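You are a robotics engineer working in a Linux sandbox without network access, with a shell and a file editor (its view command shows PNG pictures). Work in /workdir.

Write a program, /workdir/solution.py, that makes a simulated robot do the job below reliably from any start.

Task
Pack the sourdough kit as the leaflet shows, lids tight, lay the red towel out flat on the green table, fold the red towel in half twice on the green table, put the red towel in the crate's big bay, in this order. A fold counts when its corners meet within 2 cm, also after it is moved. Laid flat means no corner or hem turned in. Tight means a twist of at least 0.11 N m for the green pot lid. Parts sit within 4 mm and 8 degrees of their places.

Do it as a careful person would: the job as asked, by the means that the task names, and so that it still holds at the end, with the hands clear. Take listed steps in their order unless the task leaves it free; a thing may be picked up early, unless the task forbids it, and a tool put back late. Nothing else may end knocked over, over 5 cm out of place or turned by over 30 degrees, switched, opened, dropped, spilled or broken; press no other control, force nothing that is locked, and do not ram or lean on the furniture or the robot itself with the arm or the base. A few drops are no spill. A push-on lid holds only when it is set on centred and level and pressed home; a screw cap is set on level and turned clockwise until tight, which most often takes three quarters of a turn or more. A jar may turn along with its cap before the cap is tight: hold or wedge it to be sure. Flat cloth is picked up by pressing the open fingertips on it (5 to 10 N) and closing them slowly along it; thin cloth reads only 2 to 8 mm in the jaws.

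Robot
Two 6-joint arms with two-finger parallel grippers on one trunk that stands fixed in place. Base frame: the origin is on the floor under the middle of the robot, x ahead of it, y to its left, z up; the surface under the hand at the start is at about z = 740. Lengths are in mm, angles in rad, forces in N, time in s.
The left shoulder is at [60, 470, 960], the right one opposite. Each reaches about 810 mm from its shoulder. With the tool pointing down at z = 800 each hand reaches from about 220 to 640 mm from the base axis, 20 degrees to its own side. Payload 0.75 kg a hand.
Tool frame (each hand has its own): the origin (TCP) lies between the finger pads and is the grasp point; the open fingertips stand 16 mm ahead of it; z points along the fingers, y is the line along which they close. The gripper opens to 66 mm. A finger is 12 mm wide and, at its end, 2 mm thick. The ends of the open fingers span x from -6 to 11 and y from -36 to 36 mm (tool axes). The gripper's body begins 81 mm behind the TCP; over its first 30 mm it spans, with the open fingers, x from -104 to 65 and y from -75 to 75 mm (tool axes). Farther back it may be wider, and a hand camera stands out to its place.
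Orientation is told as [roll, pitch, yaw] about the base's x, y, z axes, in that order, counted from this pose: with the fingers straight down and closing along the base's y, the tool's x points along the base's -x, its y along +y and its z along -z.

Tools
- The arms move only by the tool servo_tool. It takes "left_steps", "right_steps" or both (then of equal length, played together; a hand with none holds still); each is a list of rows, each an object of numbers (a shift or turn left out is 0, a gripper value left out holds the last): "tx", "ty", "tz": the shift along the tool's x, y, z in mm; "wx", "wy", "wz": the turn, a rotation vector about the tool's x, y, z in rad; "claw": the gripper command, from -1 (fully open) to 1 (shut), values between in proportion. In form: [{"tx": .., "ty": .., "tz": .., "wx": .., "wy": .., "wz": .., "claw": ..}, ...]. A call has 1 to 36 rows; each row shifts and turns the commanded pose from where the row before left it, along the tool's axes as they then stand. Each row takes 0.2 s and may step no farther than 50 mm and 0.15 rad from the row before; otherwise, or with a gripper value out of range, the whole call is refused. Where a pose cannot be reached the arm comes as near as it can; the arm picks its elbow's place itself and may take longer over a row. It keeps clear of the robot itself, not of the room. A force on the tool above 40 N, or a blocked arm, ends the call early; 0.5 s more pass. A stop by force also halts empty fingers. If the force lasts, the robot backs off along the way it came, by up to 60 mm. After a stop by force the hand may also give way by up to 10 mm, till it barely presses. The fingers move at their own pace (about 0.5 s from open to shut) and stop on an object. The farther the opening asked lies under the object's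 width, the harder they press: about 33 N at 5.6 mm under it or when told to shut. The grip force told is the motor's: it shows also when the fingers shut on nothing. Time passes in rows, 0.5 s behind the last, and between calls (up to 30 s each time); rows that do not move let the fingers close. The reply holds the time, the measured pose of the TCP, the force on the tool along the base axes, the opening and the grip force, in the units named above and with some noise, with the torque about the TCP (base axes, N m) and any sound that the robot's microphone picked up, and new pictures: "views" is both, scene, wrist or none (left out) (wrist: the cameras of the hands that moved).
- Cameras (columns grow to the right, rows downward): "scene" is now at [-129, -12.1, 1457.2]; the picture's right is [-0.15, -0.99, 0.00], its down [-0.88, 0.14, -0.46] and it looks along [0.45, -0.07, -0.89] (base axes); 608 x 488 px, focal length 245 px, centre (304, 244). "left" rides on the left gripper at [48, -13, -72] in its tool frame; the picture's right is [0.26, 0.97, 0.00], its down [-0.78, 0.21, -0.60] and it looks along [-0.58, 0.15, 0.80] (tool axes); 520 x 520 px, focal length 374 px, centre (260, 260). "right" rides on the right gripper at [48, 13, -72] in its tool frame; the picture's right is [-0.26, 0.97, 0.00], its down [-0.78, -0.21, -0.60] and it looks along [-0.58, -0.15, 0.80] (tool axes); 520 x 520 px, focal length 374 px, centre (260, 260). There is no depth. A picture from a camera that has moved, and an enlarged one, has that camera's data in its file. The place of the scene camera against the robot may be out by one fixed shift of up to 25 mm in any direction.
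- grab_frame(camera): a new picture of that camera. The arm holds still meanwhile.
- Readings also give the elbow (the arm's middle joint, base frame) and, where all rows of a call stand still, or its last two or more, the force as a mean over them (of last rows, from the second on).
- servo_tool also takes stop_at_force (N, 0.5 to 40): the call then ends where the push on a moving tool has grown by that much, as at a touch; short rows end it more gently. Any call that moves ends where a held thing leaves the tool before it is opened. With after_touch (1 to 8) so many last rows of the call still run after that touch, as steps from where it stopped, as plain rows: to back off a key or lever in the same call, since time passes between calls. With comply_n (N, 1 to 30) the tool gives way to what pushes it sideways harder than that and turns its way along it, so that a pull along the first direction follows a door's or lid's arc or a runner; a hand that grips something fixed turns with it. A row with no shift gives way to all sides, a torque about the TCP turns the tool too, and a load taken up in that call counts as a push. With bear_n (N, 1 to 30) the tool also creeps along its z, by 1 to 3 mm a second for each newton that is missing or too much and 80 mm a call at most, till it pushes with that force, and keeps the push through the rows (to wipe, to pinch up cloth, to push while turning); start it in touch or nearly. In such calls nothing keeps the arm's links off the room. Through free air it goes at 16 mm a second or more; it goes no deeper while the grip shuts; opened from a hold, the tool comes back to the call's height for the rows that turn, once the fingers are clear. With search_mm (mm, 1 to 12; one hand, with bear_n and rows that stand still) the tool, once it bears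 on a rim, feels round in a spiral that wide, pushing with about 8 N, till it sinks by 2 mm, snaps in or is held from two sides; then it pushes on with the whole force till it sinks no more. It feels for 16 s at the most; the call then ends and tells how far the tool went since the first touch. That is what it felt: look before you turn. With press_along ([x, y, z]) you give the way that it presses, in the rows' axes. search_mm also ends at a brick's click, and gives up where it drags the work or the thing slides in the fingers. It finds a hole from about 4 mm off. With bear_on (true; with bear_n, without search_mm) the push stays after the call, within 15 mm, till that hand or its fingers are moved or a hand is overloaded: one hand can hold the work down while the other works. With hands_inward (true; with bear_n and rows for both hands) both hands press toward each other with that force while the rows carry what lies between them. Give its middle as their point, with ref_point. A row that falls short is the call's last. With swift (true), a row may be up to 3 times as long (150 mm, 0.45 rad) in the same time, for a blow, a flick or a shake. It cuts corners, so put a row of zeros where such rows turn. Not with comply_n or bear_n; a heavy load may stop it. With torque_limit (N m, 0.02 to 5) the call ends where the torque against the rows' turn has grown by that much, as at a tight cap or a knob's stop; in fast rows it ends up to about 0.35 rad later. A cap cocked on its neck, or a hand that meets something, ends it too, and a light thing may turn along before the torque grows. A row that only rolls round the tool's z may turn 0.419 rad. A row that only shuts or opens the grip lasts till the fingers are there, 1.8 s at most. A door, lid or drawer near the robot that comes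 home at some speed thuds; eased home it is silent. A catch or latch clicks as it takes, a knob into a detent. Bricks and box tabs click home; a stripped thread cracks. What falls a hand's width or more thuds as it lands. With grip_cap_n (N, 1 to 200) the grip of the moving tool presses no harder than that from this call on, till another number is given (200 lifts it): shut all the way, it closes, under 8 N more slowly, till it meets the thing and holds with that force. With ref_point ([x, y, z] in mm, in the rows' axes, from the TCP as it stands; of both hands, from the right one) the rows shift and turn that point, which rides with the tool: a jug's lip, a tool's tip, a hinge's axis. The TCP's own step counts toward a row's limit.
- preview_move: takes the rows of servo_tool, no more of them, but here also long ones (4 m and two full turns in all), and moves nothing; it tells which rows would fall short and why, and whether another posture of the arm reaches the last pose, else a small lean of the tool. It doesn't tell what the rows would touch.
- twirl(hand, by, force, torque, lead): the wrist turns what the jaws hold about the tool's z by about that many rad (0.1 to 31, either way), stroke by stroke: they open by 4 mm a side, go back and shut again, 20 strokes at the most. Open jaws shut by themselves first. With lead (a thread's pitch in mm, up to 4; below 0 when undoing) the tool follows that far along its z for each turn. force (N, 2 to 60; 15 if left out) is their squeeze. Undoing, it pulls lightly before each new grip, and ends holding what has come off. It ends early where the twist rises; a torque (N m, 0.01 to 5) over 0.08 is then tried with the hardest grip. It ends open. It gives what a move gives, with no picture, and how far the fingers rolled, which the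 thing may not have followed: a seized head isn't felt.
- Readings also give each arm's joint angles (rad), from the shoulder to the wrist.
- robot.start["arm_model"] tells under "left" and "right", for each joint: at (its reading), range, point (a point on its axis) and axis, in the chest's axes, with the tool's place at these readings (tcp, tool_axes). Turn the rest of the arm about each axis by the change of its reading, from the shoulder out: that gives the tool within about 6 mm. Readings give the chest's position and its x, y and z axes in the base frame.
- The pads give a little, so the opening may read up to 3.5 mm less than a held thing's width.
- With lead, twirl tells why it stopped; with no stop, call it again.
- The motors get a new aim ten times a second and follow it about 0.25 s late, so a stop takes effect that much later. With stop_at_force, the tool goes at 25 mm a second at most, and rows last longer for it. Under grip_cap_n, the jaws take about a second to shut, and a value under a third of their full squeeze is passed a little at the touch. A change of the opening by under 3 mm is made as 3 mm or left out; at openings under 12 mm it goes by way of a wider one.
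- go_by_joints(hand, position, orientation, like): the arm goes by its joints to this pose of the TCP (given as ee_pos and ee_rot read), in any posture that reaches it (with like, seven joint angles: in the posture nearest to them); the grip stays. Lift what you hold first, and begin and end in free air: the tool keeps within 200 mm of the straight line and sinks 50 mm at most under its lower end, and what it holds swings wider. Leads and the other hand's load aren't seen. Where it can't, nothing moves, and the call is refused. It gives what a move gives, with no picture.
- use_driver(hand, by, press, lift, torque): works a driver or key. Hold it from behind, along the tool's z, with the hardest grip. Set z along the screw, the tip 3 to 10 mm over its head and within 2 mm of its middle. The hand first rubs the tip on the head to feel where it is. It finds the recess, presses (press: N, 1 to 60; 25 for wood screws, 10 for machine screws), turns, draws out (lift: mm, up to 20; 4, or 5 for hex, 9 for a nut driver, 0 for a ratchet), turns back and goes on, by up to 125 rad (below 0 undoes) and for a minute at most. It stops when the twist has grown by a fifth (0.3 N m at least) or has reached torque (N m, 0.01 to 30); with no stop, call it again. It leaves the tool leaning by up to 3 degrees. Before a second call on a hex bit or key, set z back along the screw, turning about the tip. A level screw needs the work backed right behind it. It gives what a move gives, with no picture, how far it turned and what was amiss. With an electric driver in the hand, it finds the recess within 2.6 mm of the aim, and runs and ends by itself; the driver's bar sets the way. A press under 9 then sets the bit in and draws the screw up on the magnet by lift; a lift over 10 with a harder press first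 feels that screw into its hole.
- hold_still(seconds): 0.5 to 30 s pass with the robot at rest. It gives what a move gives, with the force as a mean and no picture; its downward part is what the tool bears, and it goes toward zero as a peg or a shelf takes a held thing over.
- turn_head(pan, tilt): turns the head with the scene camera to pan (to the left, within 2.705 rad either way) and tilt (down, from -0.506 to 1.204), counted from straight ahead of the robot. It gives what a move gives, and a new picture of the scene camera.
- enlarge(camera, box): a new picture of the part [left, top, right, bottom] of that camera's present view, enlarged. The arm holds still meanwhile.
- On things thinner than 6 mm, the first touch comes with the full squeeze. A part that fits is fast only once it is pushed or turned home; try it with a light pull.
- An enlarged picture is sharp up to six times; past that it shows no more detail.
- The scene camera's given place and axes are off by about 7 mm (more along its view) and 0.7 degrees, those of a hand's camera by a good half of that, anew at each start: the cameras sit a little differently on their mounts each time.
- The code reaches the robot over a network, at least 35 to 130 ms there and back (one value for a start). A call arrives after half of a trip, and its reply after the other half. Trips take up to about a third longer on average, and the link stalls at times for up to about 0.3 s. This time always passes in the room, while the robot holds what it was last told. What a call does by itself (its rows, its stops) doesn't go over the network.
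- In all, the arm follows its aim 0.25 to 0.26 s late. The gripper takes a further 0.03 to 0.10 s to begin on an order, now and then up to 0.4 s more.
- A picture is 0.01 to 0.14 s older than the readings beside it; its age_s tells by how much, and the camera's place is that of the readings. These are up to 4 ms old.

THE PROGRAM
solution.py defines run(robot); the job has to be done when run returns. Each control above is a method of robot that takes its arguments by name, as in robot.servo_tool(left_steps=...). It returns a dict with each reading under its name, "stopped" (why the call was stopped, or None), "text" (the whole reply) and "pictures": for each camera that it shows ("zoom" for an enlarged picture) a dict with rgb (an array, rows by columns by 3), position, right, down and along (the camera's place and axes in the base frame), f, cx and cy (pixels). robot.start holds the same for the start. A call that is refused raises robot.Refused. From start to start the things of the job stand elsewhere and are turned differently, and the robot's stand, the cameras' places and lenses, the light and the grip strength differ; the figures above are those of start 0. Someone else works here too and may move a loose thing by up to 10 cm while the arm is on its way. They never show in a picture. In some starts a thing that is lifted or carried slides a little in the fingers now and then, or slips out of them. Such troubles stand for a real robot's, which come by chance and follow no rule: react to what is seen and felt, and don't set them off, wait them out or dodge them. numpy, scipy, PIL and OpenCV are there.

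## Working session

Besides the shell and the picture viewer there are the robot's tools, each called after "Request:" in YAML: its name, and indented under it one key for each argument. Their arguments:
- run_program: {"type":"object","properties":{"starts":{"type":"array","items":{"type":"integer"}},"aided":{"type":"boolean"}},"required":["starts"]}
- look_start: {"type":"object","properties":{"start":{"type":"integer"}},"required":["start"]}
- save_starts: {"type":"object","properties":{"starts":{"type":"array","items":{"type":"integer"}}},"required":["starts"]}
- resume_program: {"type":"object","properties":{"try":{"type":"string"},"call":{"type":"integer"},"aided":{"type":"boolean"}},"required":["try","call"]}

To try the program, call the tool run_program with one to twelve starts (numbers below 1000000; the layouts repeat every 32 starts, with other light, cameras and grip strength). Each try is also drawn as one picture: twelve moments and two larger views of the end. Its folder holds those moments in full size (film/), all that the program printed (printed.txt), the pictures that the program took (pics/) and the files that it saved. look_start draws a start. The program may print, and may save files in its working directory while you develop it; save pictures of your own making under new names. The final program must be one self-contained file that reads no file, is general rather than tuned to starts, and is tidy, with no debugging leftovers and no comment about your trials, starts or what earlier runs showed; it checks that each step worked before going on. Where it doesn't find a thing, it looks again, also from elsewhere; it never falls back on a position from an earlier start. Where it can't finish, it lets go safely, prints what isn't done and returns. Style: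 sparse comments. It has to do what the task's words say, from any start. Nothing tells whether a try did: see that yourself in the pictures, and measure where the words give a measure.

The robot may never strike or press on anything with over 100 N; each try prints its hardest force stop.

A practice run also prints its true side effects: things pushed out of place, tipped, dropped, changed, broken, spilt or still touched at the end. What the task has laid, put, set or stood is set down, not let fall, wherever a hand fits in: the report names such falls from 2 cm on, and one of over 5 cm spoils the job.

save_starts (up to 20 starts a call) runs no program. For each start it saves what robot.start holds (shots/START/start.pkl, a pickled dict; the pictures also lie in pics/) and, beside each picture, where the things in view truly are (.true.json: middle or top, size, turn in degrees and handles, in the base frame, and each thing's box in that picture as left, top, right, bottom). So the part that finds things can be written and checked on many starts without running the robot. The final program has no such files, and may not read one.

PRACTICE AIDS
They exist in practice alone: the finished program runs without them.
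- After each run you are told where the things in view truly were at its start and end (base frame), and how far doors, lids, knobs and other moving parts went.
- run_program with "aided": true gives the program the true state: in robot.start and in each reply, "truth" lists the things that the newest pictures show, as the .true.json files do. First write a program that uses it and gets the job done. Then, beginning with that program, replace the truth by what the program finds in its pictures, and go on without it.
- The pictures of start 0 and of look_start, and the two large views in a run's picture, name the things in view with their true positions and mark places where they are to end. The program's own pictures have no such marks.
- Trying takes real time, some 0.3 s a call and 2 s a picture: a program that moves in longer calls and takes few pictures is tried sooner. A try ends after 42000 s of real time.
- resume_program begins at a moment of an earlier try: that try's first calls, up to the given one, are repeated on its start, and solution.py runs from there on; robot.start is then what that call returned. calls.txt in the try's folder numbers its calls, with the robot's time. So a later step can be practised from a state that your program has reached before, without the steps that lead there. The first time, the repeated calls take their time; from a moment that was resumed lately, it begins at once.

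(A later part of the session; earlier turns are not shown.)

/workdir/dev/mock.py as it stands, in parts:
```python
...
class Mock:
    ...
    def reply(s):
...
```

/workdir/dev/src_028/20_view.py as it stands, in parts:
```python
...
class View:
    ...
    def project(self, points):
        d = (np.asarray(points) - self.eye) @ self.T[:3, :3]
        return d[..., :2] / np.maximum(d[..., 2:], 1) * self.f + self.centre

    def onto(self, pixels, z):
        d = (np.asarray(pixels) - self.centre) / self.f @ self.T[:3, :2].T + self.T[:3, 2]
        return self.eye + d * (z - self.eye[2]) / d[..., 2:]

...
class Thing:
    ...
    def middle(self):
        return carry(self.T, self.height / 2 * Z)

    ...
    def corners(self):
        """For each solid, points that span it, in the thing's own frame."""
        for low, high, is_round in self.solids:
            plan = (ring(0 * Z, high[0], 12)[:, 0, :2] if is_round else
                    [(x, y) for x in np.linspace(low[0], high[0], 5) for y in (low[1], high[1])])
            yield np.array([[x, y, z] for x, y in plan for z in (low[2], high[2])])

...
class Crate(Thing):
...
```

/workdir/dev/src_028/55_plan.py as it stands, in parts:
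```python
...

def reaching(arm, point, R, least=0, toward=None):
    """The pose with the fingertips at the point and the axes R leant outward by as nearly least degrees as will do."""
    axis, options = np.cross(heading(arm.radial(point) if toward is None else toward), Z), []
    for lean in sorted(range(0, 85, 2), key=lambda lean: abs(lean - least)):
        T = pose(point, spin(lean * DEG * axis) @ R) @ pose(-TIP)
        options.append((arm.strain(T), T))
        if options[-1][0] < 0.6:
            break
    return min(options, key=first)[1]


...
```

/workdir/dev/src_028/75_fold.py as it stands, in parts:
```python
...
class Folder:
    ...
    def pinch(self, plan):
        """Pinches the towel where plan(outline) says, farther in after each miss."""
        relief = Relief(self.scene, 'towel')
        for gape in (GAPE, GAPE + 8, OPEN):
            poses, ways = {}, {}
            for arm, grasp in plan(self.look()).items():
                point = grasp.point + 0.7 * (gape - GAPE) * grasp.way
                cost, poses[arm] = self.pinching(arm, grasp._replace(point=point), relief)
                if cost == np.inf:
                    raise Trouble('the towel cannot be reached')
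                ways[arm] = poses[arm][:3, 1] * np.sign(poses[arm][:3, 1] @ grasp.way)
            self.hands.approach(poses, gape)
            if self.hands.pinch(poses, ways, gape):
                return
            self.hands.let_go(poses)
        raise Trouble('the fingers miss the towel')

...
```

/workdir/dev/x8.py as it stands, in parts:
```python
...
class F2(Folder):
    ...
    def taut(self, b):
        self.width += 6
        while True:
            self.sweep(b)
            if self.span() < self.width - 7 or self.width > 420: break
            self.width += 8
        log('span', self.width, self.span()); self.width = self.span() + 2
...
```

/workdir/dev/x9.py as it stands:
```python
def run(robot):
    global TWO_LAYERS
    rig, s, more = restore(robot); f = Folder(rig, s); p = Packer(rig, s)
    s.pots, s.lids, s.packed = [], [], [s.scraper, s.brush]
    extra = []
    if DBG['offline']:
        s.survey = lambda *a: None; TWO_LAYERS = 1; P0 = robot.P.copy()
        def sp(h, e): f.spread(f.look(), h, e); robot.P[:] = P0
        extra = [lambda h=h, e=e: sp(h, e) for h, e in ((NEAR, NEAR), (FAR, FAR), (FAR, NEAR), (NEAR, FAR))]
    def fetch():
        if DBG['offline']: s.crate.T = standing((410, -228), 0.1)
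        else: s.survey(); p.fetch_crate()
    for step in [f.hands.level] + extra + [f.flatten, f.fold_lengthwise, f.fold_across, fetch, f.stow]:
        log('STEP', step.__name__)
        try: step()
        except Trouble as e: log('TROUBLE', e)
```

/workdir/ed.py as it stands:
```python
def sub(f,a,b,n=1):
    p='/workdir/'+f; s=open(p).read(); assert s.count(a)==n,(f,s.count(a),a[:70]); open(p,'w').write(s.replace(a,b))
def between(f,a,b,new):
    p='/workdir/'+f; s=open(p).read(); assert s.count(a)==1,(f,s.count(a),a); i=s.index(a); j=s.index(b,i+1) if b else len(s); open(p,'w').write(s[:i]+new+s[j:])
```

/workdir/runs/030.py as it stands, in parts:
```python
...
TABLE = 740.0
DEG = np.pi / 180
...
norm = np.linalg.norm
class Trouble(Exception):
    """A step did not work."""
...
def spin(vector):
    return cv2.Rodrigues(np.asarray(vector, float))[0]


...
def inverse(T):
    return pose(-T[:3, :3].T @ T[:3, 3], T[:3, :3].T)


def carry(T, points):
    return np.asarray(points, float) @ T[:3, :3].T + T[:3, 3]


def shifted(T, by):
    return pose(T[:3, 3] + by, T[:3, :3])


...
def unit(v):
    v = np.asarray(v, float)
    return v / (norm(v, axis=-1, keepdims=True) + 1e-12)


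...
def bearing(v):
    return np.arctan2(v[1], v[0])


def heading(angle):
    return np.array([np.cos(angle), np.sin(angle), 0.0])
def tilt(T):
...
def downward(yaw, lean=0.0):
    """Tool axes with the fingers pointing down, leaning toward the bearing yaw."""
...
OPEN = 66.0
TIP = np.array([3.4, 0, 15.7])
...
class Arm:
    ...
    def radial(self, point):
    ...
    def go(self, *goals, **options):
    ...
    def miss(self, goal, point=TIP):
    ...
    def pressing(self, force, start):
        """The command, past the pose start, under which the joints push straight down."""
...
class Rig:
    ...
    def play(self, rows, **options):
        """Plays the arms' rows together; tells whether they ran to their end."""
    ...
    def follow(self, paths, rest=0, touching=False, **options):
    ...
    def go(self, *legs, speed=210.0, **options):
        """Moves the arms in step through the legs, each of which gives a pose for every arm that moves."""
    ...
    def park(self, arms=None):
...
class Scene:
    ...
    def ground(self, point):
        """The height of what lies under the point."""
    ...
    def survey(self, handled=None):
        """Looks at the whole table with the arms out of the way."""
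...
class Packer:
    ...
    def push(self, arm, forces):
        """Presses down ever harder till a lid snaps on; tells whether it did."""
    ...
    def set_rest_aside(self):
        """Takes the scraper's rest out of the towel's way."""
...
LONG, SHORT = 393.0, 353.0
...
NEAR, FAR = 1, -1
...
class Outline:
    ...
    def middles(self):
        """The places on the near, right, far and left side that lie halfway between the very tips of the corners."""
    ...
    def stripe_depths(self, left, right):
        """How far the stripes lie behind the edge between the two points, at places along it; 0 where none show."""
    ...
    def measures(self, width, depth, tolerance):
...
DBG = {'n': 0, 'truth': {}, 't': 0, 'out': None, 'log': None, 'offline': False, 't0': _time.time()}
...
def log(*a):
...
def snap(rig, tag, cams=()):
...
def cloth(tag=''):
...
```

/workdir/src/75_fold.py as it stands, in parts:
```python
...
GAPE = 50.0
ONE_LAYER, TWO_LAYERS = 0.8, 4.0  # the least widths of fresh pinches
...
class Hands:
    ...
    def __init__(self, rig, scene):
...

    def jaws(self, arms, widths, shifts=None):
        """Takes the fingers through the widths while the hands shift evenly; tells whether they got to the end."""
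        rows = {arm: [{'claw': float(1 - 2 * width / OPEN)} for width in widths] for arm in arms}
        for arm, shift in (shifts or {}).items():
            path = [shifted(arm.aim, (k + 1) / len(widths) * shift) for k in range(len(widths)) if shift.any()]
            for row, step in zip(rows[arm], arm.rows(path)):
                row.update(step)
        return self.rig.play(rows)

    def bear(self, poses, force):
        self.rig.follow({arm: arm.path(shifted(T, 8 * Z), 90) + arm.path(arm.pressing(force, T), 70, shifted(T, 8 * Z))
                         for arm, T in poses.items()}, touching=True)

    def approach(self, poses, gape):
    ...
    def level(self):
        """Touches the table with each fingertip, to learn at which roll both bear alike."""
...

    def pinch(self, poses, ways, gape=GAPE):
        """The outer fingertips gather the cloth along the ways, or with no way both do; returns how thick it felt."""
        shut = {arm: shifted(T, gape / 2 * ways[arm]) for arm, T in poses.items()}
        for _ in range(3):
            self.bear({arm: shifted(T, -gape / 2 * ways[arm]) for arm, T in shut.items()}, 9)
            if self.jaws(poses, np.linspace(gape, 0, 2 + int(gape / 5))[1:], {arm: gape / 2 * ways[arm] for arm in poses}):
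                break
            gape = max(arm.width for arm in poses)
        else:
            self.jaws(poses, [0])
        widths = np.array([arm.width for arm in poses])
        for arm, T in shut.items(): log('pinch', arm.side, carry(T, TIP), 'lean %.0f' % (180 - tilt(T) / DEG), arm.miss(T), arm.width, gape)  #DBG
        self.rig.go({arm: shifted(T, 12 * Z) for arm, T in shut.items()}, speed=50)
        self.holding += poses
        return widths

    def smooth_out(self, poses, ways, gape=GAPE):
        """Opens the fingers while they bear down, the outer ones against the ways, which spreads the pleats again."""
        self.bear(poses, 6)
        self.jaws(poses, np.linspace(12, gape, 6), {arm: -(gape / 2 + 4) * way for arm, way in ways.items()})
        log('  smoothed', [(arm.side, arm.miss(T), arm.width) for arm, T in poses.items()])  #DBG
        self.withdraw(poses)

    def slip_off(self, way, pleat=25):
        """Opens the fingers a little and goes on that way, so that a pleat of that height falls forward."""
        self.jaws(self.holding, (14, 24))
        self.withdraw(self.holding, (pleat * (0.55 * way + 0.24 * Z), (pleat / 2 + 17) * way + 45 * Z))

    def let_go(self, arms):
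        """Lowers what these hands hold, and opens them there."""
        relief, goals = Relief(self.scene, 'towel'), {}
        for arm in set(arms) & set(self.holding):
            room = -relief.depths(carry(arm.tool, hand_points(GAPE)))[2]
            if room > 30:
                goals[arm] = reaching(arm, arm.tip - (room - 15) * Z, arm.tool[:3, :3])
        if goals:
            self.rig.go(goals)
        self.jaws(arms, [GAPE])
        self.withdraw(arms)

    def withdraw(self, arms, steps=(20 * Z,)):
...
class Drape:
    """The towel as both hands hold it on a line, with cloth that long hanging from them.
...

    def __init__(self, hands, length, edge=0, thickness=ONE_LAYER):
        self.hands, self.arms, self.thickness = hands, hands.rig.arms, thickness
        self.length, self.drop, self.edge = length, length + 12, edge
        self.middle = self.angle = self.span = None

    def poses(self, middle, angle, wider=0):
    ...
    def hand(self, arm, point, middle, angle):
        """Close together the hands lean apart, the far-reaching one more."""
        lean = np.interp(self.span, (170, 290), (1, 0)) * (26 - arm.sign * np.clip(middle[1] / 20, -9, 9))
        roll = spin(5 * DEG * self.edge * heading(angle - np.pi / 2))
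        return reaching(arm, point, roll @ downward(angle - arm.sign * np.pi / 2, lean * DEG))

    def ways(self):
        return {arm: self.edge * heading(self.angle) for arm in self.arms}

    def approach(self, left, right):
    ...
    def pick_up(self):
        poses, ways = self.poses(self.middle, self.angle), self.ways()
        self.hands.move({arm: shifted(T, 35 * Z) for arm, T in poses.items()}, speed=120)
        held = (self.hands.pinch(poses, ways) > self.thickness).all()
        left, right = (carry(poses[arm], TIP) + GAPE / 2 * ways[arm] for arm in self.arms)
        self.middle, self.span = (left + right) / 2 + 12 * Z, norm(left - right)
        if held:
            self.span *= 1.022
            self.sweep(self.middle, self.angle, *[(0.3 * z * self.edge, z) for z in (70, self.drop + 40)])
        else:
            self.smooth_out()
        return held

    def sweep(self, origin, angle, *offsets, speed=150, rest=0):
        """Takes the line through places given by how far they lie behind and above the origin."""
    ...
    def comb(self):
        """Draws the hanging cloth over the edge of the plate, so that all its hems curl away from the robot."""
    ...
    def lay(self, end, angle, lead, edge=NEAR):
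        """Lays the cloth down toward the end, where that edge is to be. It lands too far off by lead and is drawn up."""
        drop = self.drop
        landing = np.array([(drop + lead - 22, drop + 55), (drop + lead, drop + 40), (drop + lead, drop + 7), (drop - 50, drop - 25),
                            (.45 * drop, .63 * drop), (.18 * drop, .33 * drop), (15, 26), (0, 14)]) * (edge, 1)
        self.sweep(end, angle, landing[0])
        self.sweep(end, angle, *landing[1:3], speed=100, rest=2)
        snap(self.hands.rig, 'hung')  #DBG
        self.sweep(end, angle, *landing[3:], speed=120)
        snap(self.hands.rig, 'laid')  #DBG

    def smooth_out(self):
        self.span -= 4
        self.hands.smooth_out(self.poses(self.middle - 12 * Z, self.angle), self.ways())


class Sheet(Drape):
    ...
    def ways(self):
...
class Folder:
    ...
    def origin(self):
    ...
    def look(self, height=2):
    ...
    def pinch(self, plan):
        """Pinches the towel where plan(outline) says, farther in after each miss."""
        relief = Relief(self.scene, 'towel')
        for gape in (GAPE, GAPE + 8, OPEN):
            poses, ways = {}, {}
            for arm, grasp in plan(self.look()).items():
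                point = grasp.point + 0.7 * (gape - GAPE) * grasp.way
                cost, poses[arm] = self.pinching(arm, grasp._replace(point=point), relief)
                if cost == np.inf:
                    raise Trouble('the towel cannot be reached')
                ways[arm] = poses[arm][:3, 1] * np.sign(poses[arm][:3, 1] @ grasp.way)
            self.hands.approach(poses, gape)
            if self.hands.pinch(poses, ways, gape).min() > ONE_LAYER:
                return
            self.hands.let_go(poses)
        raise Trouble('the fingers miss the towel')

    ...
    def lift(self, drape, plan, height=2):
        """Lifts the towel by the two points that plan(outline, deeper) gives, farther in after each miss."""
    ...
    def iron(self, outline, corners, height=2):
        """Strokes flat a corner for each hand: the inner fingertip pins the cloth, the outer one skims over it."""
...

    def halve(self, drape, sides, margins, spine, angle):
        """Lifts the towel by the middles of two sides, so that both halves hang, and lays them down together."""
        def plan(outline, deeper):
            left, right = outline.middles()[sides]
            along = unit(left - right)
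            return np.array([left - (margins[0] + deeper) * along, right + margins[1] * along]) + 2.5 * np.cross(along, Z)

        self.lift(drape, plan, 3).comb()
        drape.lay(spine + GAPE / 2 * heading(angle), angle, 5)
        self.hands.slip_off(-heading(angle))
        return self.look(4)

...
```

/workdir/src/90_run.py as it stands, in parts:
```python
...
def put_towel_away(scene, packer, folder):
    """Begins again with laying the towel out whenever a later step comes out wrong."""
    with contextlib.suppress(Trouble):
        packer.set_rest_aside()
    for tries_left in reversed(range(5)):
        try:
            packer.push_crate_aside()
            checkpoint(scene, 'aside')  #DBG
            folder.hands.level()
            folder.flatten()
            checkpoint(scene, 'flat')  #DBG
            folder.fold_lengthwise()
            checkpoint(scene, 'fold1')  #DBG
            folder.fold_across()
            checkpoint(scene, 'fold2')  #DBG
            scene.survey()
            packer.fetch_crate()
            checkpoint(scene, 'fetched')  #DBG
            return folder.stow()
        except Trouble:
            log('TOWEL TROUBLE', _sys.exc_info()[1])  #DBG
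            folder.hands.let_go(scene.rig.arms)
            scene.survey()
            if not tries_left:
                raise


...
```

```bash
cd /workdir && export OMP_NUM_THREADS=1 && python3 - <<'E'
from ed import *
f='src/55_plan.py'
sub(f,"def reaching(arm, point, R, least=0, toward=None):","def reaching(arm, point, R, least=0, toward=None, ease=0.6):")
sub(f,"if options[-1][0] < 0.6:","if options[-1][0] < ease:")
f='src/75_fold.py'
between(f,"    def jaws(self, arms, widths, shifts=None):","    def bear(self",'''    def jaws(self, arms, widths, shifts=None):
        """Takes the fingers through the widths, briskly if the hands shift meanwhile; tells whether they got to the end."""
        rows = {arm: [{'claw': float(1 - 2 * width / OPEN)} for width in widths] for arm in arms}
        for arm, shift in (shifts or {}).items():
            path = [shifted(arm.aim, (k + 1) / len(widths) * shift) for k in range(len(widths))]
            for row, step in zip(rows[arm], arm.rows(path)):
                row.update(step)
        return self.rig.play(rows)

''')
between(f,"    def pinch(self, poses, ways, gape=GAPE):","    def smooth_out(self, poses",'''    def gather(self, poses, ways, gape, force):
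        """The outer fingertips gather the cloth along the ways, or with no way both do, slowly."""
        shut = {arm: shifted(T, gape / 2 * ways[arm]) for arm, T in poses.items()}
        for _ in range(3):
            shifts = {arm: gape / 2 * ways[arm] for arm in poses if ways[arm].any()}
            self.bear({arm: shifted(T, -shifts.get(arm, 0)) for arm, T in shut.items()}, force)
            if self.jaws(poses, np.linspace(gape, 0, 2 + int(gape / (5 if shifts else 9)))[1:], shifts):
                break
            gape = max(arm.width for arm in poses)
        else:
            self.jaws(poses, [0])
        for arm, T in shut.items(): log('pinch', arm.side, carry(T, TIP), 'lean %.0f' % (180 - tilt(T) / DEG), arm.miss(T), arm.width, gape, force)  #DBG
        return shut

    def pinch(self, poses, ways, gape=GAPE, doubled=None):
        """Tells whether all hands caught cloth. The hand doubled must catch two layers, which takes a firmer push."""
        shut = self.gather(poses, ways, gape, 18 if doubled else 9)
        for force in (22, 25):
            if doubled and doubled.width < TWO_LAYERS:
                self.jaws([doubled], np.linspace(12, gape, 4))
                self.gather({doubled: poses[doubled]}, ways, gape, force)
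        caught = all(arm.width > (0.8 * TWO_LAYERS if arm is doubled else ONE_LAYER) for arm in poses)
        self.rig.go({arm: shifted(T, 12 * Z) for arm, T in shut.items()}, speed=50)
        self.holding += poses
        return caught

''')
between(f,"    def slip_off(self, way, pleat=25):","    def let_go(self, arms):",'''    def slip_off(self, way, by=18):
        """The leading fingers open a little, and the others tip the pleat over that way."""
        self.jaws(self.holding, (12, 16, 16), {arm: 5 * way for arm in self.holding})
        self.withdraw(self.holding, (9 * Z, by * way + 10 * Z, by * way + 45 * Z))

    def plough(self, arm, start, end):
        """Draws the shut fingertips over the ground."""
        self.rig.go({arm: shifted(start, 35 * Z)})
        self.bear({arm: start}, 3)
        self.rig.follow({arm: arm.path(arm.pressing(3, end), 35, arm.aim)}, touching=True)
        log('  ploughed', arm.side, carry(start, TIP), carry(end, TIP), arm.miss(end), self.rig.reply[arm.side + '_ft_force']); snap(self.rig, 'ploughed', [arm.side])  #DBG
        back = 7 * unit(carry(start, TIP) - carry(end, TIP))
        self.rig.go({arm: shifted(end, back + 3 * Z)}, {arm: shifted(end, back + 40 * Z)})

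''')
between(f,"    def __init__(self, hands, length, edge=0, thickness","        self.middle = self.angle",'''    def __init__(self, hands, length, edge=0, doubled=None):
        self.hands, self.arms, self.doubled = hands, hands.rig.arms, doubled
        self.length, self.drop, self.edge = length, length + 12, edge
''')
between(f,'''        """Close together the hands lean apart, the far-reaching one more."""''',"    def ways(self):",'''        """Close together the hands lean apart, the far-reaching one more. Low down the fingertips stay level."""
        lean = np.interp(self.span, (170, 290), (1, 0)) * (26 - arm.sign * np.clip(middle[1] / 20, -9, 9))
        yaw = angle - arm.sign * np.pi / 2
        R = spin(5 * DEG * self.edge * heading(angle - np.pi / 2)) @ downward(yaw, lean * DEG)
        if point[2] > TABLE + 45:
            return reaching(arm, point, R)
        return reaching(arm, point, R, 0, yaw + np.pi * (np.cos(yaw - arm.radial(point)) < 0), 0.88)

''')
sub(f,"held = (self.hands.pinch(poses, ways) > self.thickness).all()","held = self.hands.pinch(poses, ways, GAPE, self.doubled)")
between(f,'''        """Lays the cloth down toward the end''',"        self.sweep(end, angle, landing[0])",'''        """Lays the cloth down toward the end, where that edge is to be.

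        It lands too far off by lead and is drawn up low over the ground, which makes all its layers taut."""
        drop = self.drop
        landing = [(drop - 22, drop + 55), (drop, drop + 40), (drop, drop + 7), (drop - 55, drop - 25),
                   (.45 * drop - 5, .63 * drop), (.18 * drop - 5, .33 * drop), (10, 24), (-2, 8), (-lead, 7)]
        landing = np.add(landing, (lead, 0)) * (edge, 1)
''')
sub(f,"self.hands.smooth_out(self.poses(self.middle - 12 * Z, self.angle), self.ways())","self.hands.smooth_out(self.poses(np.r_[self.middle[:2], TABLE + 2], self.angle), self.ways())")
sub(f,"if self.hands.pinch(poses, ways, gape).min() > ONE_LAYER:","if self.hands.pinch(poses, ways, gape):")
s=open(f).read(); s=s[:s.index("    def halve(self")]+'''    def halve(self, drape, sides, margins, spine, angle, lead):
        """Lifts the towel by the middles of two sides, so that both halves hang, and lays them down together."""
        def plan(outline, deeper):
            left, right = outline.middles()[sides]
            along = unit(left - right)
            return np.array([left - (margins[0] + deeper) * along, right + margins[1] * along]) + 2.5 * np.cross(along, Z)

        self.lift(drape, plan, 3).comb()
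        drape.lay(spine + GAPE / 2 * heading(angle), angle, lead)
        self.hands.slip_off(-heading(angle))
        return self.look(4)

    def square(self, outline, angle, ground=TABLE, wall=np.inf):
        """Pushes the four layers back to a common line at either edge of the far left corner."""
        axes = spin(angle * Z)
        points = outline.view.onto(outline.view.project(outline.points), ground) @ axes
        far, left, _ = points[norm(outline.points - outline.corners[2], axis=1) < 75].max(0, initial=-np.inf)
        if far == -np.inf:
            raise Trouble('a corner of the folded towel is turned in')
        arm = min(self.rig.arms, key=lambda arm: norm(outline.corners[2] - arm.shoulder))
        yaw = angle - arm.sign * np.pi / 2

        def at(x, y, roll=0):
            return reaching(arm, axes @ (x, y, ground), spin(-roll * DEG * axes[:, 1]) @ downward(yaw), 0, yaw, 0.8)

        start = at(min(far + 9, wall - 7), left - 24, 20)
        self.hands.approach({arm: start}, 0)
        self.hands.plough(arm, start, at(far - 23, left - 24))
        self.hands.plough(arm, at(far - 38, left + 13), at(far - 38, left - 9))
        self.rig.park()
        return self.look(ground - TABLE + 8)

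    def fold_lengthwise(self):
        """Leaves the doubled towel aslant, so that each hand reaches the middle of one long side."""
        x = max(self.origin[0] + 65, 355)
        drape = Drape(self.hands, (SHORT - GAPE) / 2)
        outline = self.halve(drape, [3, 1], (18, 18), np.array([x, 1.3 * x - 376, TABLE]), 25 * DEG, 15)
        outline = self.iron(outline, [2, 1], 4)
        log('fold1', np.int32(outline.stripe_depths(*outline.corners[[1, 2]])))  #DBG
        if not outline.measures(LONG, SHORT / 2 - 2, 15):
            raise Trouble('the first fold is uneven')

    def fold_across(self):
        drape, angle = Drape(self.hands, (LONG - GAPE) / 2, doubled=self.rig.left), -15 * DEG
        outline = self.halve(drape, [2, 0], (24, 12), np.array([max(self.origin[0] + 15, 310), 145, TABLE]), angle, 40)
        if not self.square(self.iron(outline, [2], 8), angle).measures(SHORT / 2 - 5, LONG / 2 - 10, 28):
            raise Trouble('the second fold is uneven')

    def stow(self):
        """Takes the folded towel by the pleat of its last fold and draws it into the bay over the far wall."""
        def plan(outline, deeper):
            left, right = outline.corners[[3, 0]]
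            along = unit(left - right)
            return np.array([left - 26 * along, right + 16 * along]) + deeper * np.cross(along, Z)

        crate = self.scene.crate
        angle = bearing(crate.T[:3, 0])
        drape = self.lift(Drape(self.hands, (LONG - GAPE) / 2 - 4, NEAR), plan, 10)
        drape.lay(carry(crate.T, Crate.BAY - (76, 8, 0)), angle, 40)
        self.hands.slip_off(-heading(angle), 12)
        self.scene.survey()
        wall = carry(crate.T, Crate.BAY) @ crate.T[:3, 0] + 118
        outline = self.square(self.iron(self.look(10), [2], 12), bearing(crate.T[:3, 0]), TABLE + Crate.FLOOR, wall)
        inside = (np.abs(carry(inverse(crate.T), outline.points) - Crate.BAY) < 135).all()
        if not inside or not outline.measures(SHORT / 2 - 8, LONG / 2 - 18, 38):
            raise Trouble('the towel does not lie folded in the bay')
'''
open(f,'w').write(s)
f='src/90_run.py'
sub(f,"            folder.hands.level()\n","")
sub(f,"        packer.set_rest_aside()\n","        packer.set_rest_aside()\n        folder.hands.level()\n")
E
grep -n "BAY\|FLOOR =" src/20_view.py; sed -i 's/^        extra = \[lambda/        if 0: extra = [lambda/' dev/x9.py; python3 dev/mock.py runs/021_start10/ck_0172_flat.pkl 0 dev/x9.py 2>&1 | grep -v "moved True" | cut -c1-150 | tail -52
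```

```text
201:    DECK, FLOOR = 23.0, 5.0
204:    BAY = np.array([0, 62.0, FLOOR])
fold1 [34 34 34 34 34 34 34 34 34 34 34 34 34 34]
TROUBLE the first fold is uneven
STEP fold_across
  look 0.40 23 [390.99 145.79 391.51 145.11] [[455, -82], [589, -24], [431, 334], [299, 275]]
   near 76 strain [0.85 0.  ]
   near 25 strain [0.72 0.14]
   near 25 strain [0.32 0.16]
   near 26 strain [0.27 0.07]
pinch left [499.23 147.33 742.  ] lean 20 [-8.18  5.39  0.01] 2.5 50.0 18
pinch right [380.74  93.86 742.  ] lean 32 [ -6.23 -14.7    0.04] 2.5 50.0 18
   near 24 strain [0.32 0.15]
   near 29 strain [0.57 0.58]
   near 25 strain [0.55 0.62]
   near 26 strain [0.51 0.61]
   near 31 strain [0.46 0.62]
   near 32 strain [0.   0.64]
   near 38 strain [0.03 0.65]
  look 0.24 109 [141.39 209.82 319.53 160.18] [[362, 44], [491, -121], [514, 197], [354, 185]]
  smoothed [('left', array([16.19, 31.52, -2.  ]), 62.0)]
  look 0.23 110 [138.6  211.19 319.62 159.5 ] [[358, 44], [488, -122], [510, 196], [351, 183]]
  ploughed left [530.19 160.96 740.  ] [499.29 169.24 740.  ] [-1.6   1.06  2.  ] [0, 0, 0]
  ploughed left [494.37 208.86 740.  ] [488.68 187.61 740.  ] [-1.59  0.96  2.  ] [0, 0, 0]
  look 0.23 110 [138.6  211.19 319.62 159.5 ] [[358, 44], [488, -122], [510, 196], [351, 183]]
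TROUBLE the second fold is uneven
STEP fetch
STEP stow
  look 0.23 109 [138.92 208.39 319.05 159.13] [[358, 43], [486, -120], [509, 197], [350, 181]]
   near 26 strain [0.54 0.01]
   near 25 strain [0.76 0.16]
   near 28 strain [0.74 0.11]
pinch left [376.24 173.91 742.  ] lean 21 [-5.78  4.6  -0.02] 2.5 50.0 9
pinch right [383.3  44.1 742. ] lean 32 [-4.9  -6.86 -0.  ] 2.5 50.0 9
   near 26 strain [0.59 0.  ]
   near 27 strain [0.36 0.6 ]
   near 24 strain [0.51 0.55]
   near 29 strain [0.58 0.51]
   near 30 strain [0.57 0.54]
   near 30 strain [0.57 0.52]
  look 0.25 24 [198.64 187.8  197.59 165.93] [[356, -290], [538, -244], [497, -51], [336, -93]]
  smoothed [('left', array([23.61, 27.28, -8.  ]), 62.0)]
  look 0.25 24 [197.47 186.28 197.12 167.44] [[355, -289], [536, -243], [495, -51], [333, -93]]
   near 585 strain [0.   0.76]
  ploughed right [506.14 -74.36 745.  ] [505.68 -74.41 745.  ] [-1.4  -1.29 -3.  ] [0, 0, 0]
   near 573 strain [0.   1.05]
   near 541 strain [0.   0.82]
   near 542 strain [0.   0.81]
   near 558 strain [0.   0.77]
  ploughed right [487.06 -39.09 745.  ] [489.25 -60.98 745.  ] [-1.35 -1.35 -3.  ] [0, 0, 0]
   near 550 strain [0.   0.82]
   near 524 strain [0.   1.09]
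  look 0.25 24 [197.5  186.44 197.08 166.82] [[354, -289], [535, -243], [495, -50], [333, -93]]
time 254.79999999999524
```

```bash
cd /workdir && cat src/60_kit.py
```

```text
# ---------------------------------------------------------------- packing the kit

CRATE_CORNERS = np.array([[-126, -195, 0], [126, -195, 0], [126, 195, 0], [-126, 195, 0.0]])
CRATE_BASE = CRATE_CORNERS * (0.45, 0.6, 0) - 25 * Y  # what has to stay over the table
LEANS = 0, 10, 20, 27, 34, 40, 46
HOLE_DEPTH = Crate.DECK - Crate.FLOOR
ASIDE = np.array([-0.4, 1, 0])  # the way out of the towel's lane


def holding(part, lean):
    """The pose of a part in the tool frame when the tool leans that many degrees from its axis."""
    height = max(part.height - 20, 27.5) if part.height > 20 else 7 + lean / 30 if part.is_round else 13
    R = downward(0, lean * DEG)
    return inverse(pose(height * Z - R @ PAD, R))


def holding_blade(lean):
    """The same for the standing scraper, held by one end; below 0 the hand's camera is on top."""
    R = downward(np.pi * (lean < 0), lean * DEG)
    return inverse(pose([-28, 0, 46] - R @ PAD, R))


def holding_flat(lean, end):
    """The same for the scraper lying flat, held by its long edges near one end."""
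    R = spin(-np.pi / 2 * X) @ downward(np.pi * (lean * end > 0), lean * DEG)
    return inverse(pose([18 * end, abs(lean) / 8 - 1.8, 30] - R @ TIP, R))


def dragged(C, point, by):
    """Where a crate at C comes to when it is dragged a short way by a point of it."""
    centre = carry(C, -30 * Y)
    lever = np.cross(Z, carry(C, point) - centre) / 160
    shift = np.linalg.solve(np.eye(3) + np.outer(lever, lever), by)
    return pose(centre + shift, spin(lever @ shift / 160 * Z)) @ pose(-centre) @ C


class Packer:
    def __init__(self, rig, scene):
        self.rig, self.scene = rig, scene

    def seat(self, part):
        return self.scene.crate.T @ part.seat

    def relief(self, part):
        """What is in the way of the hand that moves this part."""
        return Relief(self.scene, part, *[pot for pot, lid in zip(self.scene.pots, self.scene.lids) if lid is part])

    def holds(self, part, source, target):
        if part is self.scene.rest:
            return [holding(part, lean) @ turn for lean in range(-36, 46, 9) for turn in (pose(), HALF_TURN)]
        if part is self.scene.scraper:
            return ([holding_blade(lean) for lean in (43, -38)] if tilt(source) < 1 else
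                    [holding_flat(lean, end) for lean in range(-35, 46, 10) for end in (1, -1)])
        if target[2, 3] > TABLE + 4 and tilt(target) < 1:
            return [holding(part, lean) for lean in LEANS[:1 if part is self.scene.lids[0] else 4] if tilt(source) < 1]
        leans = LEANS if tilt(source) < 1 else np.outer((38, 46, 54, 62, 75, 90, 105, 120, 135), (1, -1)).ravel()
        return [holding(part, lean) for lean in leans]

    def transfer(self, relief, arm, part, *places):
        """The cost and the hold of the arm's best way to take the part at the first place and bring it to the last."""
        best = np.inf, None
        for hold in self.holds(part, places[0], places[-1]):
            cost = 0
            for place, play in zip(places, (22, 10)):
                if cost < best[0]:
                    effort, T = relief.best_pose(arm, part, place, hold, play)
                    cost += effort if T is None or part is self.scene.scraper else effort + 20 * (np.pi - tilt(T))
            best = min(best, (cost, hold), key=first)
        return best

    def free_spots(self, relief, room, count=40):
        """Free places on the table, those first that both arms reach best."""
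        free = (relief.heights < TABLE + 1) & self.scene.on_table(GRID, 10)
        space = ndimage.distance_transform_edt(free)[::4, ::4] * CELL
        spots, space = GRID[::4, ::4][space > room], space[space > room]
        beyond = [np.maximum(norm((spots - arm.shoulder)[:, :2], axis=1) - 570, 0) for arm in self.rig.arms]
        spots = spots[np.argsort(beyond[0] + 1.3 * beyond[1] - 2 * np.minimum(space, room + 25))]
        for _ in range(count):
            if len(spots):
                yield standing(spots[0])
                spots = spots[norm(spots - spots[0], axis=1) > 30]

    def waypoints(self, relief, part):
        """Places on the table from which the part is better off, each with the cost of going on from there."""
        right, fallen = self.rig.right, tilt(part.T) > 1
        for spot in itertools.chain(self.free_spots(relief, part.radius + 14, 25), self.free_spots(relief, part.radius + 4, 25)):
            onward = self.transfer(relief, right, part, spot, self.seat(part))[0]
            distance, now = (norm((T[:3, 3] - right.shoulder)[:2]) for T in (spot, part.T))
            if fallen or norm(spot[:3, 3] - part.foot) > 30 and (onward < np.inf or distance < now - 40):
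                yield (onward if onward < np.inf else max(distance - 400, 150)), spot
        for spot in self.free_spots(relief, part.height / 2 + 22, 25 * fallen):
            for arm in self.rig.arms:
                yield 250, part.posed(spot[:3, 3] + part.radius * Z, arm.radial(spot[:3, 3]) - np.pi / 2, True)

    def next_hop(self, part):
        """The arm, the hold and the place (None for its seat) of the part's next move."""
        relief, right = self.relief(part), self.rig.right
        best, tried = (*self.transfer(relief, right, part, part.T, self.seat(part)), right, None), 0
        for onward, spot in self.waypoints(relief, part):
            if best[0] < 45 + 8 * tried:
                break
            for arm in self.rig.arms:
                effort, hold = self.transfer(relief, arm, part, part.T, spot)
                best = min(best, (35 + effort + onward, hold, arm, spot), key=first)
                tried += hold is not None
        cost, hold, arm, spot = best
        if hold is None:
            raise Trouble(f'no hand can take the {part.name}')
        log('hop', part.name, part.foot, arm.side, 'lean %.0f' % (180 - tilt(hold) / DEG), 'to', spot if spot is None else spot[:3, 3], 'cost %.0f' % cost)  #DBG
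        return arm, hold, spot

    def take(self, arm, part, hold):
        """Picks the part up, unless the hand's camera shows it to lie otherwise; tells which."""
        before = part.T
        T = None if hold is None else self.relief(part).best_pose(arm, part, part.T, hold, 22)[1]
        if T is None:
            raise Trouble(f'the {part.name} cannot be reached')
        rise = max(part.top + 14 - carry(T, TIP)[2], 24)
        self.rig.park([other for other in self.rig.arms if other is not arm])
        arm.grip(part.girth(hold) + 22)
        Relief(self.scene).travel({arm: shifted(T, rise * Z)})
        self.scene.sight(arm, part)
        change = gap(before, settled(before, part.T) if part.is_round else part.T)
        if norm(change[:3]) > 7 or norm(change[3:]) > 0.25:
            return False
        T = nudged(before, change) @ inverse(before) @ T
        truth(part)  #DBG
        arm.go(shifted(T, (rise - 6) * Z), shifted(T, 14 * Z), speed=70)
        if arm.lower(shifted(T, -2 * Z) if part.top - carry(T, TIP)[2] < 5 else T, stride=5, push=8) > 5:
            raise Trouble(f'the fingers do not pass the {part.name}')
        if arm.miss(T)[2] < -2.5:
            arm.go(T, speed=20, rest=1)
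        log('taking', part.name, arm.miss(T))  #DBG
        self.clasp(arm, part)
        arm.go(shifted(T, 18 * Z), speed=50)
        arm.check_load()
        return True

    def clasp(self, arm, part):
        hold = inverse(arm.tool) @ part.T
        girth, middle = part.girth(hold), carry(hold, part.height / 2 * Z)
        arm.grip(girth + 9)
        arm.grip(0, 3)
        log('took', part.name, arm.width)  #DBG
        if not max(girth - 6, 1) < arm.width < girth + 3:
            raise Trouble(f'the fingers missed the {part.name}')
        if not part.is_round:
            across = hold[:3, np.abs(hold[1, :3]).argmax()]
            hold = pose(middle, spin(np.cross(across, np.sign(across[1]) * Y))) @ pose(-middle) @ hold
        arm.load, arm.hold, part.was_held = part, shifted(hold, -middle[1] * Y), True

    def release(self, arm, away=40 * Z):
        if arm.load:
            arm.load.T = arm.tool @ arm.hold
        arm.load = None
        arm.grip(min(arm.width + 11, OPEN), 2)
        arm.go(shifted(arm.tool, away), speed=120)

    def put_down(self, arm, spot):
        part = arm.load
        relief = Relief(self.scene, part)
        T = relief.best_pose(arm, part, spot, arm.hold, 8)[1]
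        if T is None:
            raise Trouble(f'no room to set the {part.name} down')
        relief.travel({arm: shifted(T, 16 * Z)})
        self.scene.sight(arm)
        spot = settled(T @ arm.hold, spot)
        T = spot @ inverse(arm.hold)
        arm.go(shifted(T, 7 * Z), speed=50)
        arm.lower(shifted(T, -2 * Z), arm.hold[:3, 3], stride=4, push=5)
        log('put', part.name, arm.miss(T))  #DBG
        self.release(arm)
        truth(part)  #DBG
        part.T = spot

    def over_seat(self, arm, height):
        """Brings the held part over its seat and looks at both; returns the tool pose that seats it."""
        part, crate = arm.load, self.scene.crate
        for _ in range(4):
            relief, before = self.relief(part), crate.T
            T = relief.best_pose(arm, part, self.seat(part), arm.hold, 8)[1]
            if T is None:
                raise Trouble(f'the seat of the {part.name} cannot be reached')
            if norm(arm.miss(T)[:2]) < 15:
                arm.go(shifted(arm.tool, (height - arm.miss(T)[2]) * Z), shifted(T, height * Z), speed=70, rest=2)
                arm.check_load()
            else:
                Relief(self.scene, part).travel({arm: shifted(T, height * Z)})
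            if self.scene.sight(arm, crate)[crate] < 0.5:
                self.scene.follow_moved_crate()
            elif norm(self.seat(part)[:3, 3] - carry(before, part.seat[:3, 3])) < 8:
                truth(part)  #DBG
                return crate.T @ inverse(before) @ T
        raise Trouble('the crate keeps moving')

    def insert(self, arm):
        """Lowers the held pot, brush or lid into its seat."""
        part = arm.load
        depth = 11 if part in self.scene.lids else HOLE_DEPTH
        for attempt in range(6):
            T = self.over_seat(arm, depth + 22)
            T = settled(T @ arm.hold, self.seat(part)) @ inverse(arm.hold)
            goal = shifted(T, 1.1 * (attempt > 1) * heading(2.5 * attempt) - 2 * Z)
            arm.go(shifted(goal, (depth + 15) * Z), speed=50)
            left = arm.lower(goal, arm.hold[:3, 3], push=5.5, gate=depth + 2) - 2
            log('inserted', part.name, attempt, '%.1f' % left)  #DBG
            seated(self, part)  #DBG
            arm.check_load()
            if left < depth - 4:
                return
        raise Trouble(f'the {part.name} does not go into its seat')

    def push(self, arm, forces):
        """Presses down ever harder till a lid snaps on; tells whether it did."""
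        start = arm.aim = arm.tool
        for force in forces:
            if 'snap' in self.rig.sounds or not arm.press(force, start):
                break
            log('  press', force, arm.miss(start), self.rig.reply['right_ft_force'])  #DBG
            if arm.miss(start)[2] < -5:
                break
        arm.press(0, arm.tool)
        return 'snap' in self.rig.sounds

    def press_lid(self, arm):
        """Presses the lid home, first as it is held, then with the shut fingertips."""
        part = arm.load
        snapped = self.push(arm, (8, 14, 20))
        seated(self, part)  #DBG
        self.release(arm, 32 * Z)
        if not snapped:
            arm.grip(0)
            T = shifted(arm.tool, carry(self.seat(part), part.height * Z) - carry(arm.tool, TIP))
            arm.go(shifted(T, 12 * Z), speed=50)
            arm.lower(T, push=4)
            snapped = self.push(arm, (14, 20, 25, 30, 34))
            seated(self, part)  #DBG
            arm.go(shifted(T, 40 * Z), speed=120)
        if not snapped:
            raise Trouble(f'the {part.name} does not snap on')

    def screw_lid(self, arm):
        """Turns the lid on, bearing down so that the pot turns along only once the lid is tight."""
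        part, twists, tight = arm.load, [], False
        for force in (12, 15, 18, 21, 24):
            start = arm.aim = arm.tool
            arm.press(force, start)
            while arm.angles[5] < 2.3 and not tight:
                twists.append(abs(arm.roll(0.42)['right_ft_torque'][2]))
                log('  turn %.2f' % arm.angles[5], arm.miss(start, 0 * Z), twists[-1], [(t['yaw'], t['foot_top_z'][0], t['tilt']) for t in map(DBG['truth'].get, ('green pot lid', 'starter pot')) if t])  #DBG
                tight = len(twists) > 12 and min(twists[-3:]) > np.percentile(twists, 35) + 0.14
            arm.aim = arm.tool
            arm.press(0, arm.tool)
            if tight:
                return self.release(arm)
            arm.grip(OPEN)
            arm.go(shifted(arm.tool, 20 * Z), speed=80)
            arm.roll(-2.6 - arm.angles[5], 0.35)
            R = downward(bearing(-arm.tool[:3, 0]))
            T = pose(self.seat(part)[:3, 3] + 9 * Z - R @ (1, 0, PAD[2]), R)
            arm.go(shifted(T, 14 * Z), speed=60)
            arm.lower(T, stride=4, push=12)
            log('  regrasp', arm.miss(T))  #DBG
            arm.grip(0, 3)
        self.release(arm)
        raise Trouble(f'the {part.name} does not come tight')

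    def blade_hold(self):
        """The cost and the hold of the right hand's best way to put the scraper into its slot."""
        part = self.scene.scraper
        return self.transfer(self.relief(part), self.rig.right, part, self.seat(part))

    def hand_over(self, giver, taker, hold):
        """The hands meet over the middle of the table, and the taker grips the scraper's free end."""
        part, relief = giver.load, self.relief(giver.load)
        hold = max((hold, hold @ HALF_TURN), key=lambda hold: norm(gap(inverse(hold), inverse(giver.hold))[:3]))
        R = Rotation.align_vectors([[0, -arm.sign, -1.1] for arm in (giver, taker)], [giver.hold[2, :3], hold[2, :3]])[0]
        place = pose([390, 0, TABLE], R.as_matrix())
        place[2, 3] += max(relief.depths(carry(place, next(part.corners())))[-1] + 25, 80)
        relief.travel({giver: place @ inverse(giver.hold)})
        self.scene.check_blade(giver)
        T = part.T @ inverse(hold)
        taker.grip(34)
        relief.travel({taker: T @ pose(-70 * Z)})
        giver.check_load()
        taker.go(T @ pose(-25 * Z), speed=70)
        taker.go(T, speed=40, rest=1)
        log('handover', taker.miss(T), giver.strain(giver.tool), taker.strain(T))  #DBG
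        part.T = giver.tool @ giver.hold
        self.clasp(taker, part)
        self.release(giver, -70 * giver.tool[:3, 2])
        self.scene.check_blade(taker)
        self.rig.park([giver])

    def pass_scraper(self):
        """Brings the scraper by way of the left hand into the right; tells whether it lay where it was expected."""
        part, left, right = self.scene.scraper, self.rig.left, self.rig.right
        _, hold, arm = min(((*self.transfer(self.relief(part), arm, part, part.T), arm) for arm in self.rig.arms), key=first)
        if not self.take(arm, part, hold):
            return False
        if arm is right:
            self.hand_over(right, left, holding_blade(43))
        self.hand_over(left, right, self.blade_hold()[1])
        return True

    def slot_in(self, arm):
        """Sets the scraper into the slot at a slant, the corner under the fingers first."""
        part = arm.load
        for aside in (0, 0, 1, -1, 0, 1.8, -1.8, .5, -.5, 0):
            self.over_seat(arm, HOLE_DEPTH + 30)
            self.scene.check_blade(arm)
            seat = self.seat(part)
            T = (seat if seat[:3, 0] @ part.T[:3, 0] > 0 else seat @ HALF_TURN) @ inverse(arm.hold)
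            ahead = unit(T[:3, 2] * (1, 1, 0))
            across = np.cross(ahead, Z)
            point = carry(inverse(T), seat[:3, 3] - 40 * ahead)
            goal = shifted(slanted(T, point), 3 * ahead + aside * across + (HOLE_DEPTH - 5) * Z)
            arm.go(shifted(goal, 20 * Z), speed=50)
            left = arm.lower(goal, point, gate=5)
            log('corner', aside, '%.1f' % left)  #DBG
            if left < 2 and arm.lower(shifted(slanted(T, point), 1.5 * Z), point) < 3:
                arm.go(shifted(T, 2 * Z), speed=20, touching=True)
                return
            seated(self, part)  #DBG
        raise Trouble('the scraper does not go into its slot')

    def reach_gap(self, C):
        """How far the holes of a crate at C lie outside the right arm's easy reach."""
        holes = norm((carry(C, [(x, y, 0) for x, y, _ in Crate.HOLES]) - self.rig.right.shoulder)[:, :2], axis=1)
        return max(holes[0] - 555, holes.max() - 580, 290 - holes.min(), 0)

    def shortfall(self, C):
        """The same, and how nearly the slot points at the shoulder, which would leave the wrist straight."""
        askew = abs(C[:3, 1] @ heading(self.rig.right.radial(carry(C, Crate.SLOT))))
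        return self.reach_gap(C) + 120 * max(0.55 - askew, 0) * (self.scene.scraper not in self.scene.packed)

    def crate_is_handy(self):
        return self.reach_gap(self.scene.crate.T) < 12 and (self.scene.scraper in self.scene.packed or self.blade_hold()[0] < 32)

    def plan_drag(self, shortfall, base):
        """The tool poses of the drag by a wall that best makes up the crate's shortfall and keeps its base on the table."""
        scene, arm = self.scene, self.rig.right
        relief, whole = Relief(scene, scene.crate, *scene.packed), Relief(scene, scene.crate)
        rim = np.vstack([line(a, b, Z, 10)[:, 0] for a, b in zip(CRATE_CORNERS, np.roll(CRATE_CORNERS, 1, 0))])
        walls = [(x, 192.5, 0) for x in (-85, -40, 0, 40, 85)] + [(x, y, 90) for x in (-123.5, 123.5) for y in (-30, 20, 90, 155)]
        room = max(relief.depths(carry(scene.crate.T, rim) + Z)[1], 0)
        options = []
        for (x, y, yaw), half in itertools.product(walls, (0, 180)):
            grasp = pose((x, y, 26), downward((yaw + half) * DEG)) @ pose(-PAD)
            effort = whole.cost(arm, scene.crate.T @ grasp, hand_points(34))
            for way in map(heading, np.arange(0, 360, 20) * DEG) if effort < np.inf else ():
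                C, path = scene.crate.T, [scene.crate.T @ grasp]
                for distance in range(15, 230, 15):
                    C = dragged(C, (x, y, 0), 15 * way)
                    path = path + [C @ grasp]
                    if (not scene.on_table(carry(C, base)).all() or arm.strain(path[-1]) > 0.8
                            or relief.depths(carry(C, rim) + Z)[1] > room):
                        break
                    pushed = way @ unit(carry(C, -30 * Y) - path[-1][:3, 3])
                    options.append((effort / 2 + distance * (1.3 + 0.3 * pushed) + 6 * shortfall(dragged(C, (x, y, 0), -12 * way)), path))
        if not options:
            raise Trouble('the crate cannot be drawn nearer')
        return min(options, key=first)[1]

    def drag_crate(self, shortfall, base=0.9 * CRATE_CORNERS):
        scene, arm, crate = self.scene, self.rig.right, self.scene.crate
        path, before = self.plan_drag(shortfall, base), crate.T
        log('drag', path[0][:3, 3], tw(gap(path[0], path[-1])), shortfall(crate.T), shortfall(path[-1] @ inverse(path[0]) @ crate.T), 'crate to', (path[-1] @ inverse(path[0]) @ crate.T)[:3, 3])  #DBG
        arm.grip(34)
        Relief(scene).travel({arm: shifted(path[0], 40 * Z)})
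        if scene.sight(arm, crate)[crate] < 0.3 or norm(crate.foot - before[:3, 3]) > 10:
            raise Trouble('the crate is no longer where it was')
        path = [crate.T @ inverse(before) @ T for T in path]
        arm.go(shifted(path[0], 12 * Z), speed=70)
        if arm.lower(path[0], stride=5, push=8) > 6:
            raise Trouble('the fingers do not pass the wall of the crate')
        arm.grip(0, 3)
        self.rig.follow({arm: path + [shifted(path[-1], (path[-1] - path[-2])[:3, 3] / 3)]}, touching=True)
        log('drawn', arm.miss(path[-1]), arm.width, self.rig.reply['right_ft_force'])  #DBG
        arm.go(arm.tool, touching=True)
        arm.grip(20)
        self.release(arm)

    def place_crate(self, places):
        """Drags the crate till it stands at one of these places, each given by x, y and yaw."""
        def shortfall(C):
            beyond = max(norm((carry(C, Crate.BAY) - self.rig.right.shoulder)[:2]) - 540, 0)
            return beyond + np.hypot(norm(goals[:, :2] - C[:2, 3], axis=1), 230 * wrap(goals[:, 2] - bearing(C[:3, 0]))).min()

        goals = np.array([place for place in places if self.scene.on_table(carry(standing(place, place[2]), CRATE_BASE), 8).all()])
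        for tolerance in range(18, 44, 2):
            if shortfall(self.scene.crate.T) < tolerance:
                return
            try:
                self.drag_crate(shortfall, CRATE_BASE)
            except Trouble as trouble:
                log('TROUBLE', trouble)  #DBG
                self.let_go()
            self.scene.survey()
            truth(self.scene.crate)  #DBG
        raise Trouble('the crate does not go where it is needed')

    def push_crate_aside(self):
        """Makes room for the towel, with the bay toward it and within reach."""
        limit = max(self.scene.table.foot[1] - 245, -210)
        self.place_crate([(x, y - carry(standing((0, 0), yaw), CRATE_CORNERS)[:, 1].max(), yaw)
                          for x in range(455, 560, 15) for y in limit - np.arange(0, 70, 15) for yaw in np.arange(-9, 28, 3) * DEG])

    def fetch_crate(self):
        """Brings the bay where both hands reach it, with the pots to its right."""
        self.place_crate([(395 + 2.3 * slant, -229, slant * DEG) for slant in range(4, 19, 2)])

    def move_rest(self, places, is_done):
        rest, arm = self.scene.rest, self.rig.left
        for _ in range(6):
            if rest.T is None or is_done(rest.T):
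                return
            try:
                relief = self.relief(rest)
                options = [(*self.transfer(relief, arm, rest, rest.T, place), place) for place in places]
                _, hold, place = min(options, key=lambda option: option[0] - option[2][:3, 3] @ ASIDE)
                if self.take(arm, rest, hold):
                    self.put_down(arm, place)
            except Trouble as trouble:
                log('TROUBLE', trouble)  #DBG
                self.let_go()
            self.scene.survey()
            truth(rest)  #DBG
        raise Trouble('the scraper rest cannot be moved')

    def set_rest_aside(self):
        """Takes the scraper's rest out of the towel's way."""
        near, left, _ = carry(self.scene.table.T, [-350, 600, 0])
        corner = np.array([max(near + 55, 295), min(left - 32, 500), TABLE])
        places = [standing(corner + (x, -22 * abs(np.sin(yaw)), 0), yaw) for x in (0, 70, 140) for yaw in np.arange(8) * np.pi / 4]
        self.move_rest(places, lambda T: T[:3, 3] @ ASIDE > min(corner @ ASIDE - 30, 240))

    def put_rest_back(self):
        home = self.scene.home
        self.move_rest([home], lambda T: norm(gap(home, T)[:3]) < 15 and norm(gap(home, T)[3:]) < 10 * DEG)

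    def fetch(self, part):
        """Gets the part into the right hand, by way of the table where one hand cannot do it."""
        for _ in range(8):
            if part is self.scene.scraper:
                if self.pass_scraper():
                    return
                continue
            arm, hold, spot = self.next_hop(part)
            if self.take(arm, part, hold):
                if spot is None:
                    return
                self.put_down(arm, spot)
        raise Trouble(f'the {part.name} cannot be brought to its seat')

    def advance(self, part):
        arm = self.rig.right
        if part in self.scene.lids or norm(part.foot - self.seat(part)[:3, 3]) > 4:
            self.fetch(part)
            self.rig.sounds = ''
            self.slot_in(arm) if part is self.scene.scraper else self.insert(arm)
            if part is self.scene.lids[0]:
                self.screw_lid(arm)
            elif part in self.scene.lids:
                self.press_lid(arm)
            else:
                self.release(arm)
        log('DONE', part.name)  #DBG
        seated(self, part)  #DBG
        self.scene.packed.append(part)
        self.scene.follow_crate()

    def let_go(self):
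        """Sets down whatever the hands hold, and lifts them clear."""
        for arm in sorted(self.rig.arms, key=lambda arm: bool(arm.load)):
            if arm.load:
                relief = Relief(self.scene, arm.load)
                spots = list(self.free_spots(relief, arm.load.radius + 14))
                spots += [arm.load.posed(spot[:3, 3] + arm.load.width / 2 * Z, yaw, True) for spot in spots for yaw in range(6)]
                with contextlib.suppress(Trouble, ValueError):
                    self.put_down(arm, min(spots, key=lambda T: relief.best_pose(arm, arm.load, T, arm.hold, 8)[0] + 99 * tilt(T)))
            if arm.load or arm.tool[2, 3] < 860:
                self.release(arm)
            self.rig.park([arm])

    def pack(self):
        scene, drags = self.scene, 0
        for _ in range(len(scene.parts) + 20):
            part = next((part for part in scene.parts if part not in scene.packed), None)
            if part is None:
                return
            try:
                if part.T is None:
                    scene.search(part)
                if drags < 5 and not self.crate_is_handy():
                    drags += 1
                    self.drag_crate(self.shortfall)
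                else:
                    self.advance(part)
            except Trouble as trouble:
                log('TROUBLE', trouble)  #DBG
                self.let_go()
            scene.survey(part)
            truth(part); truth(scene.crate)  #DBG
        raise Trouble('not packed: ' + ', '.join(part.name for part in scene.parts if part not in scene.packed))
```

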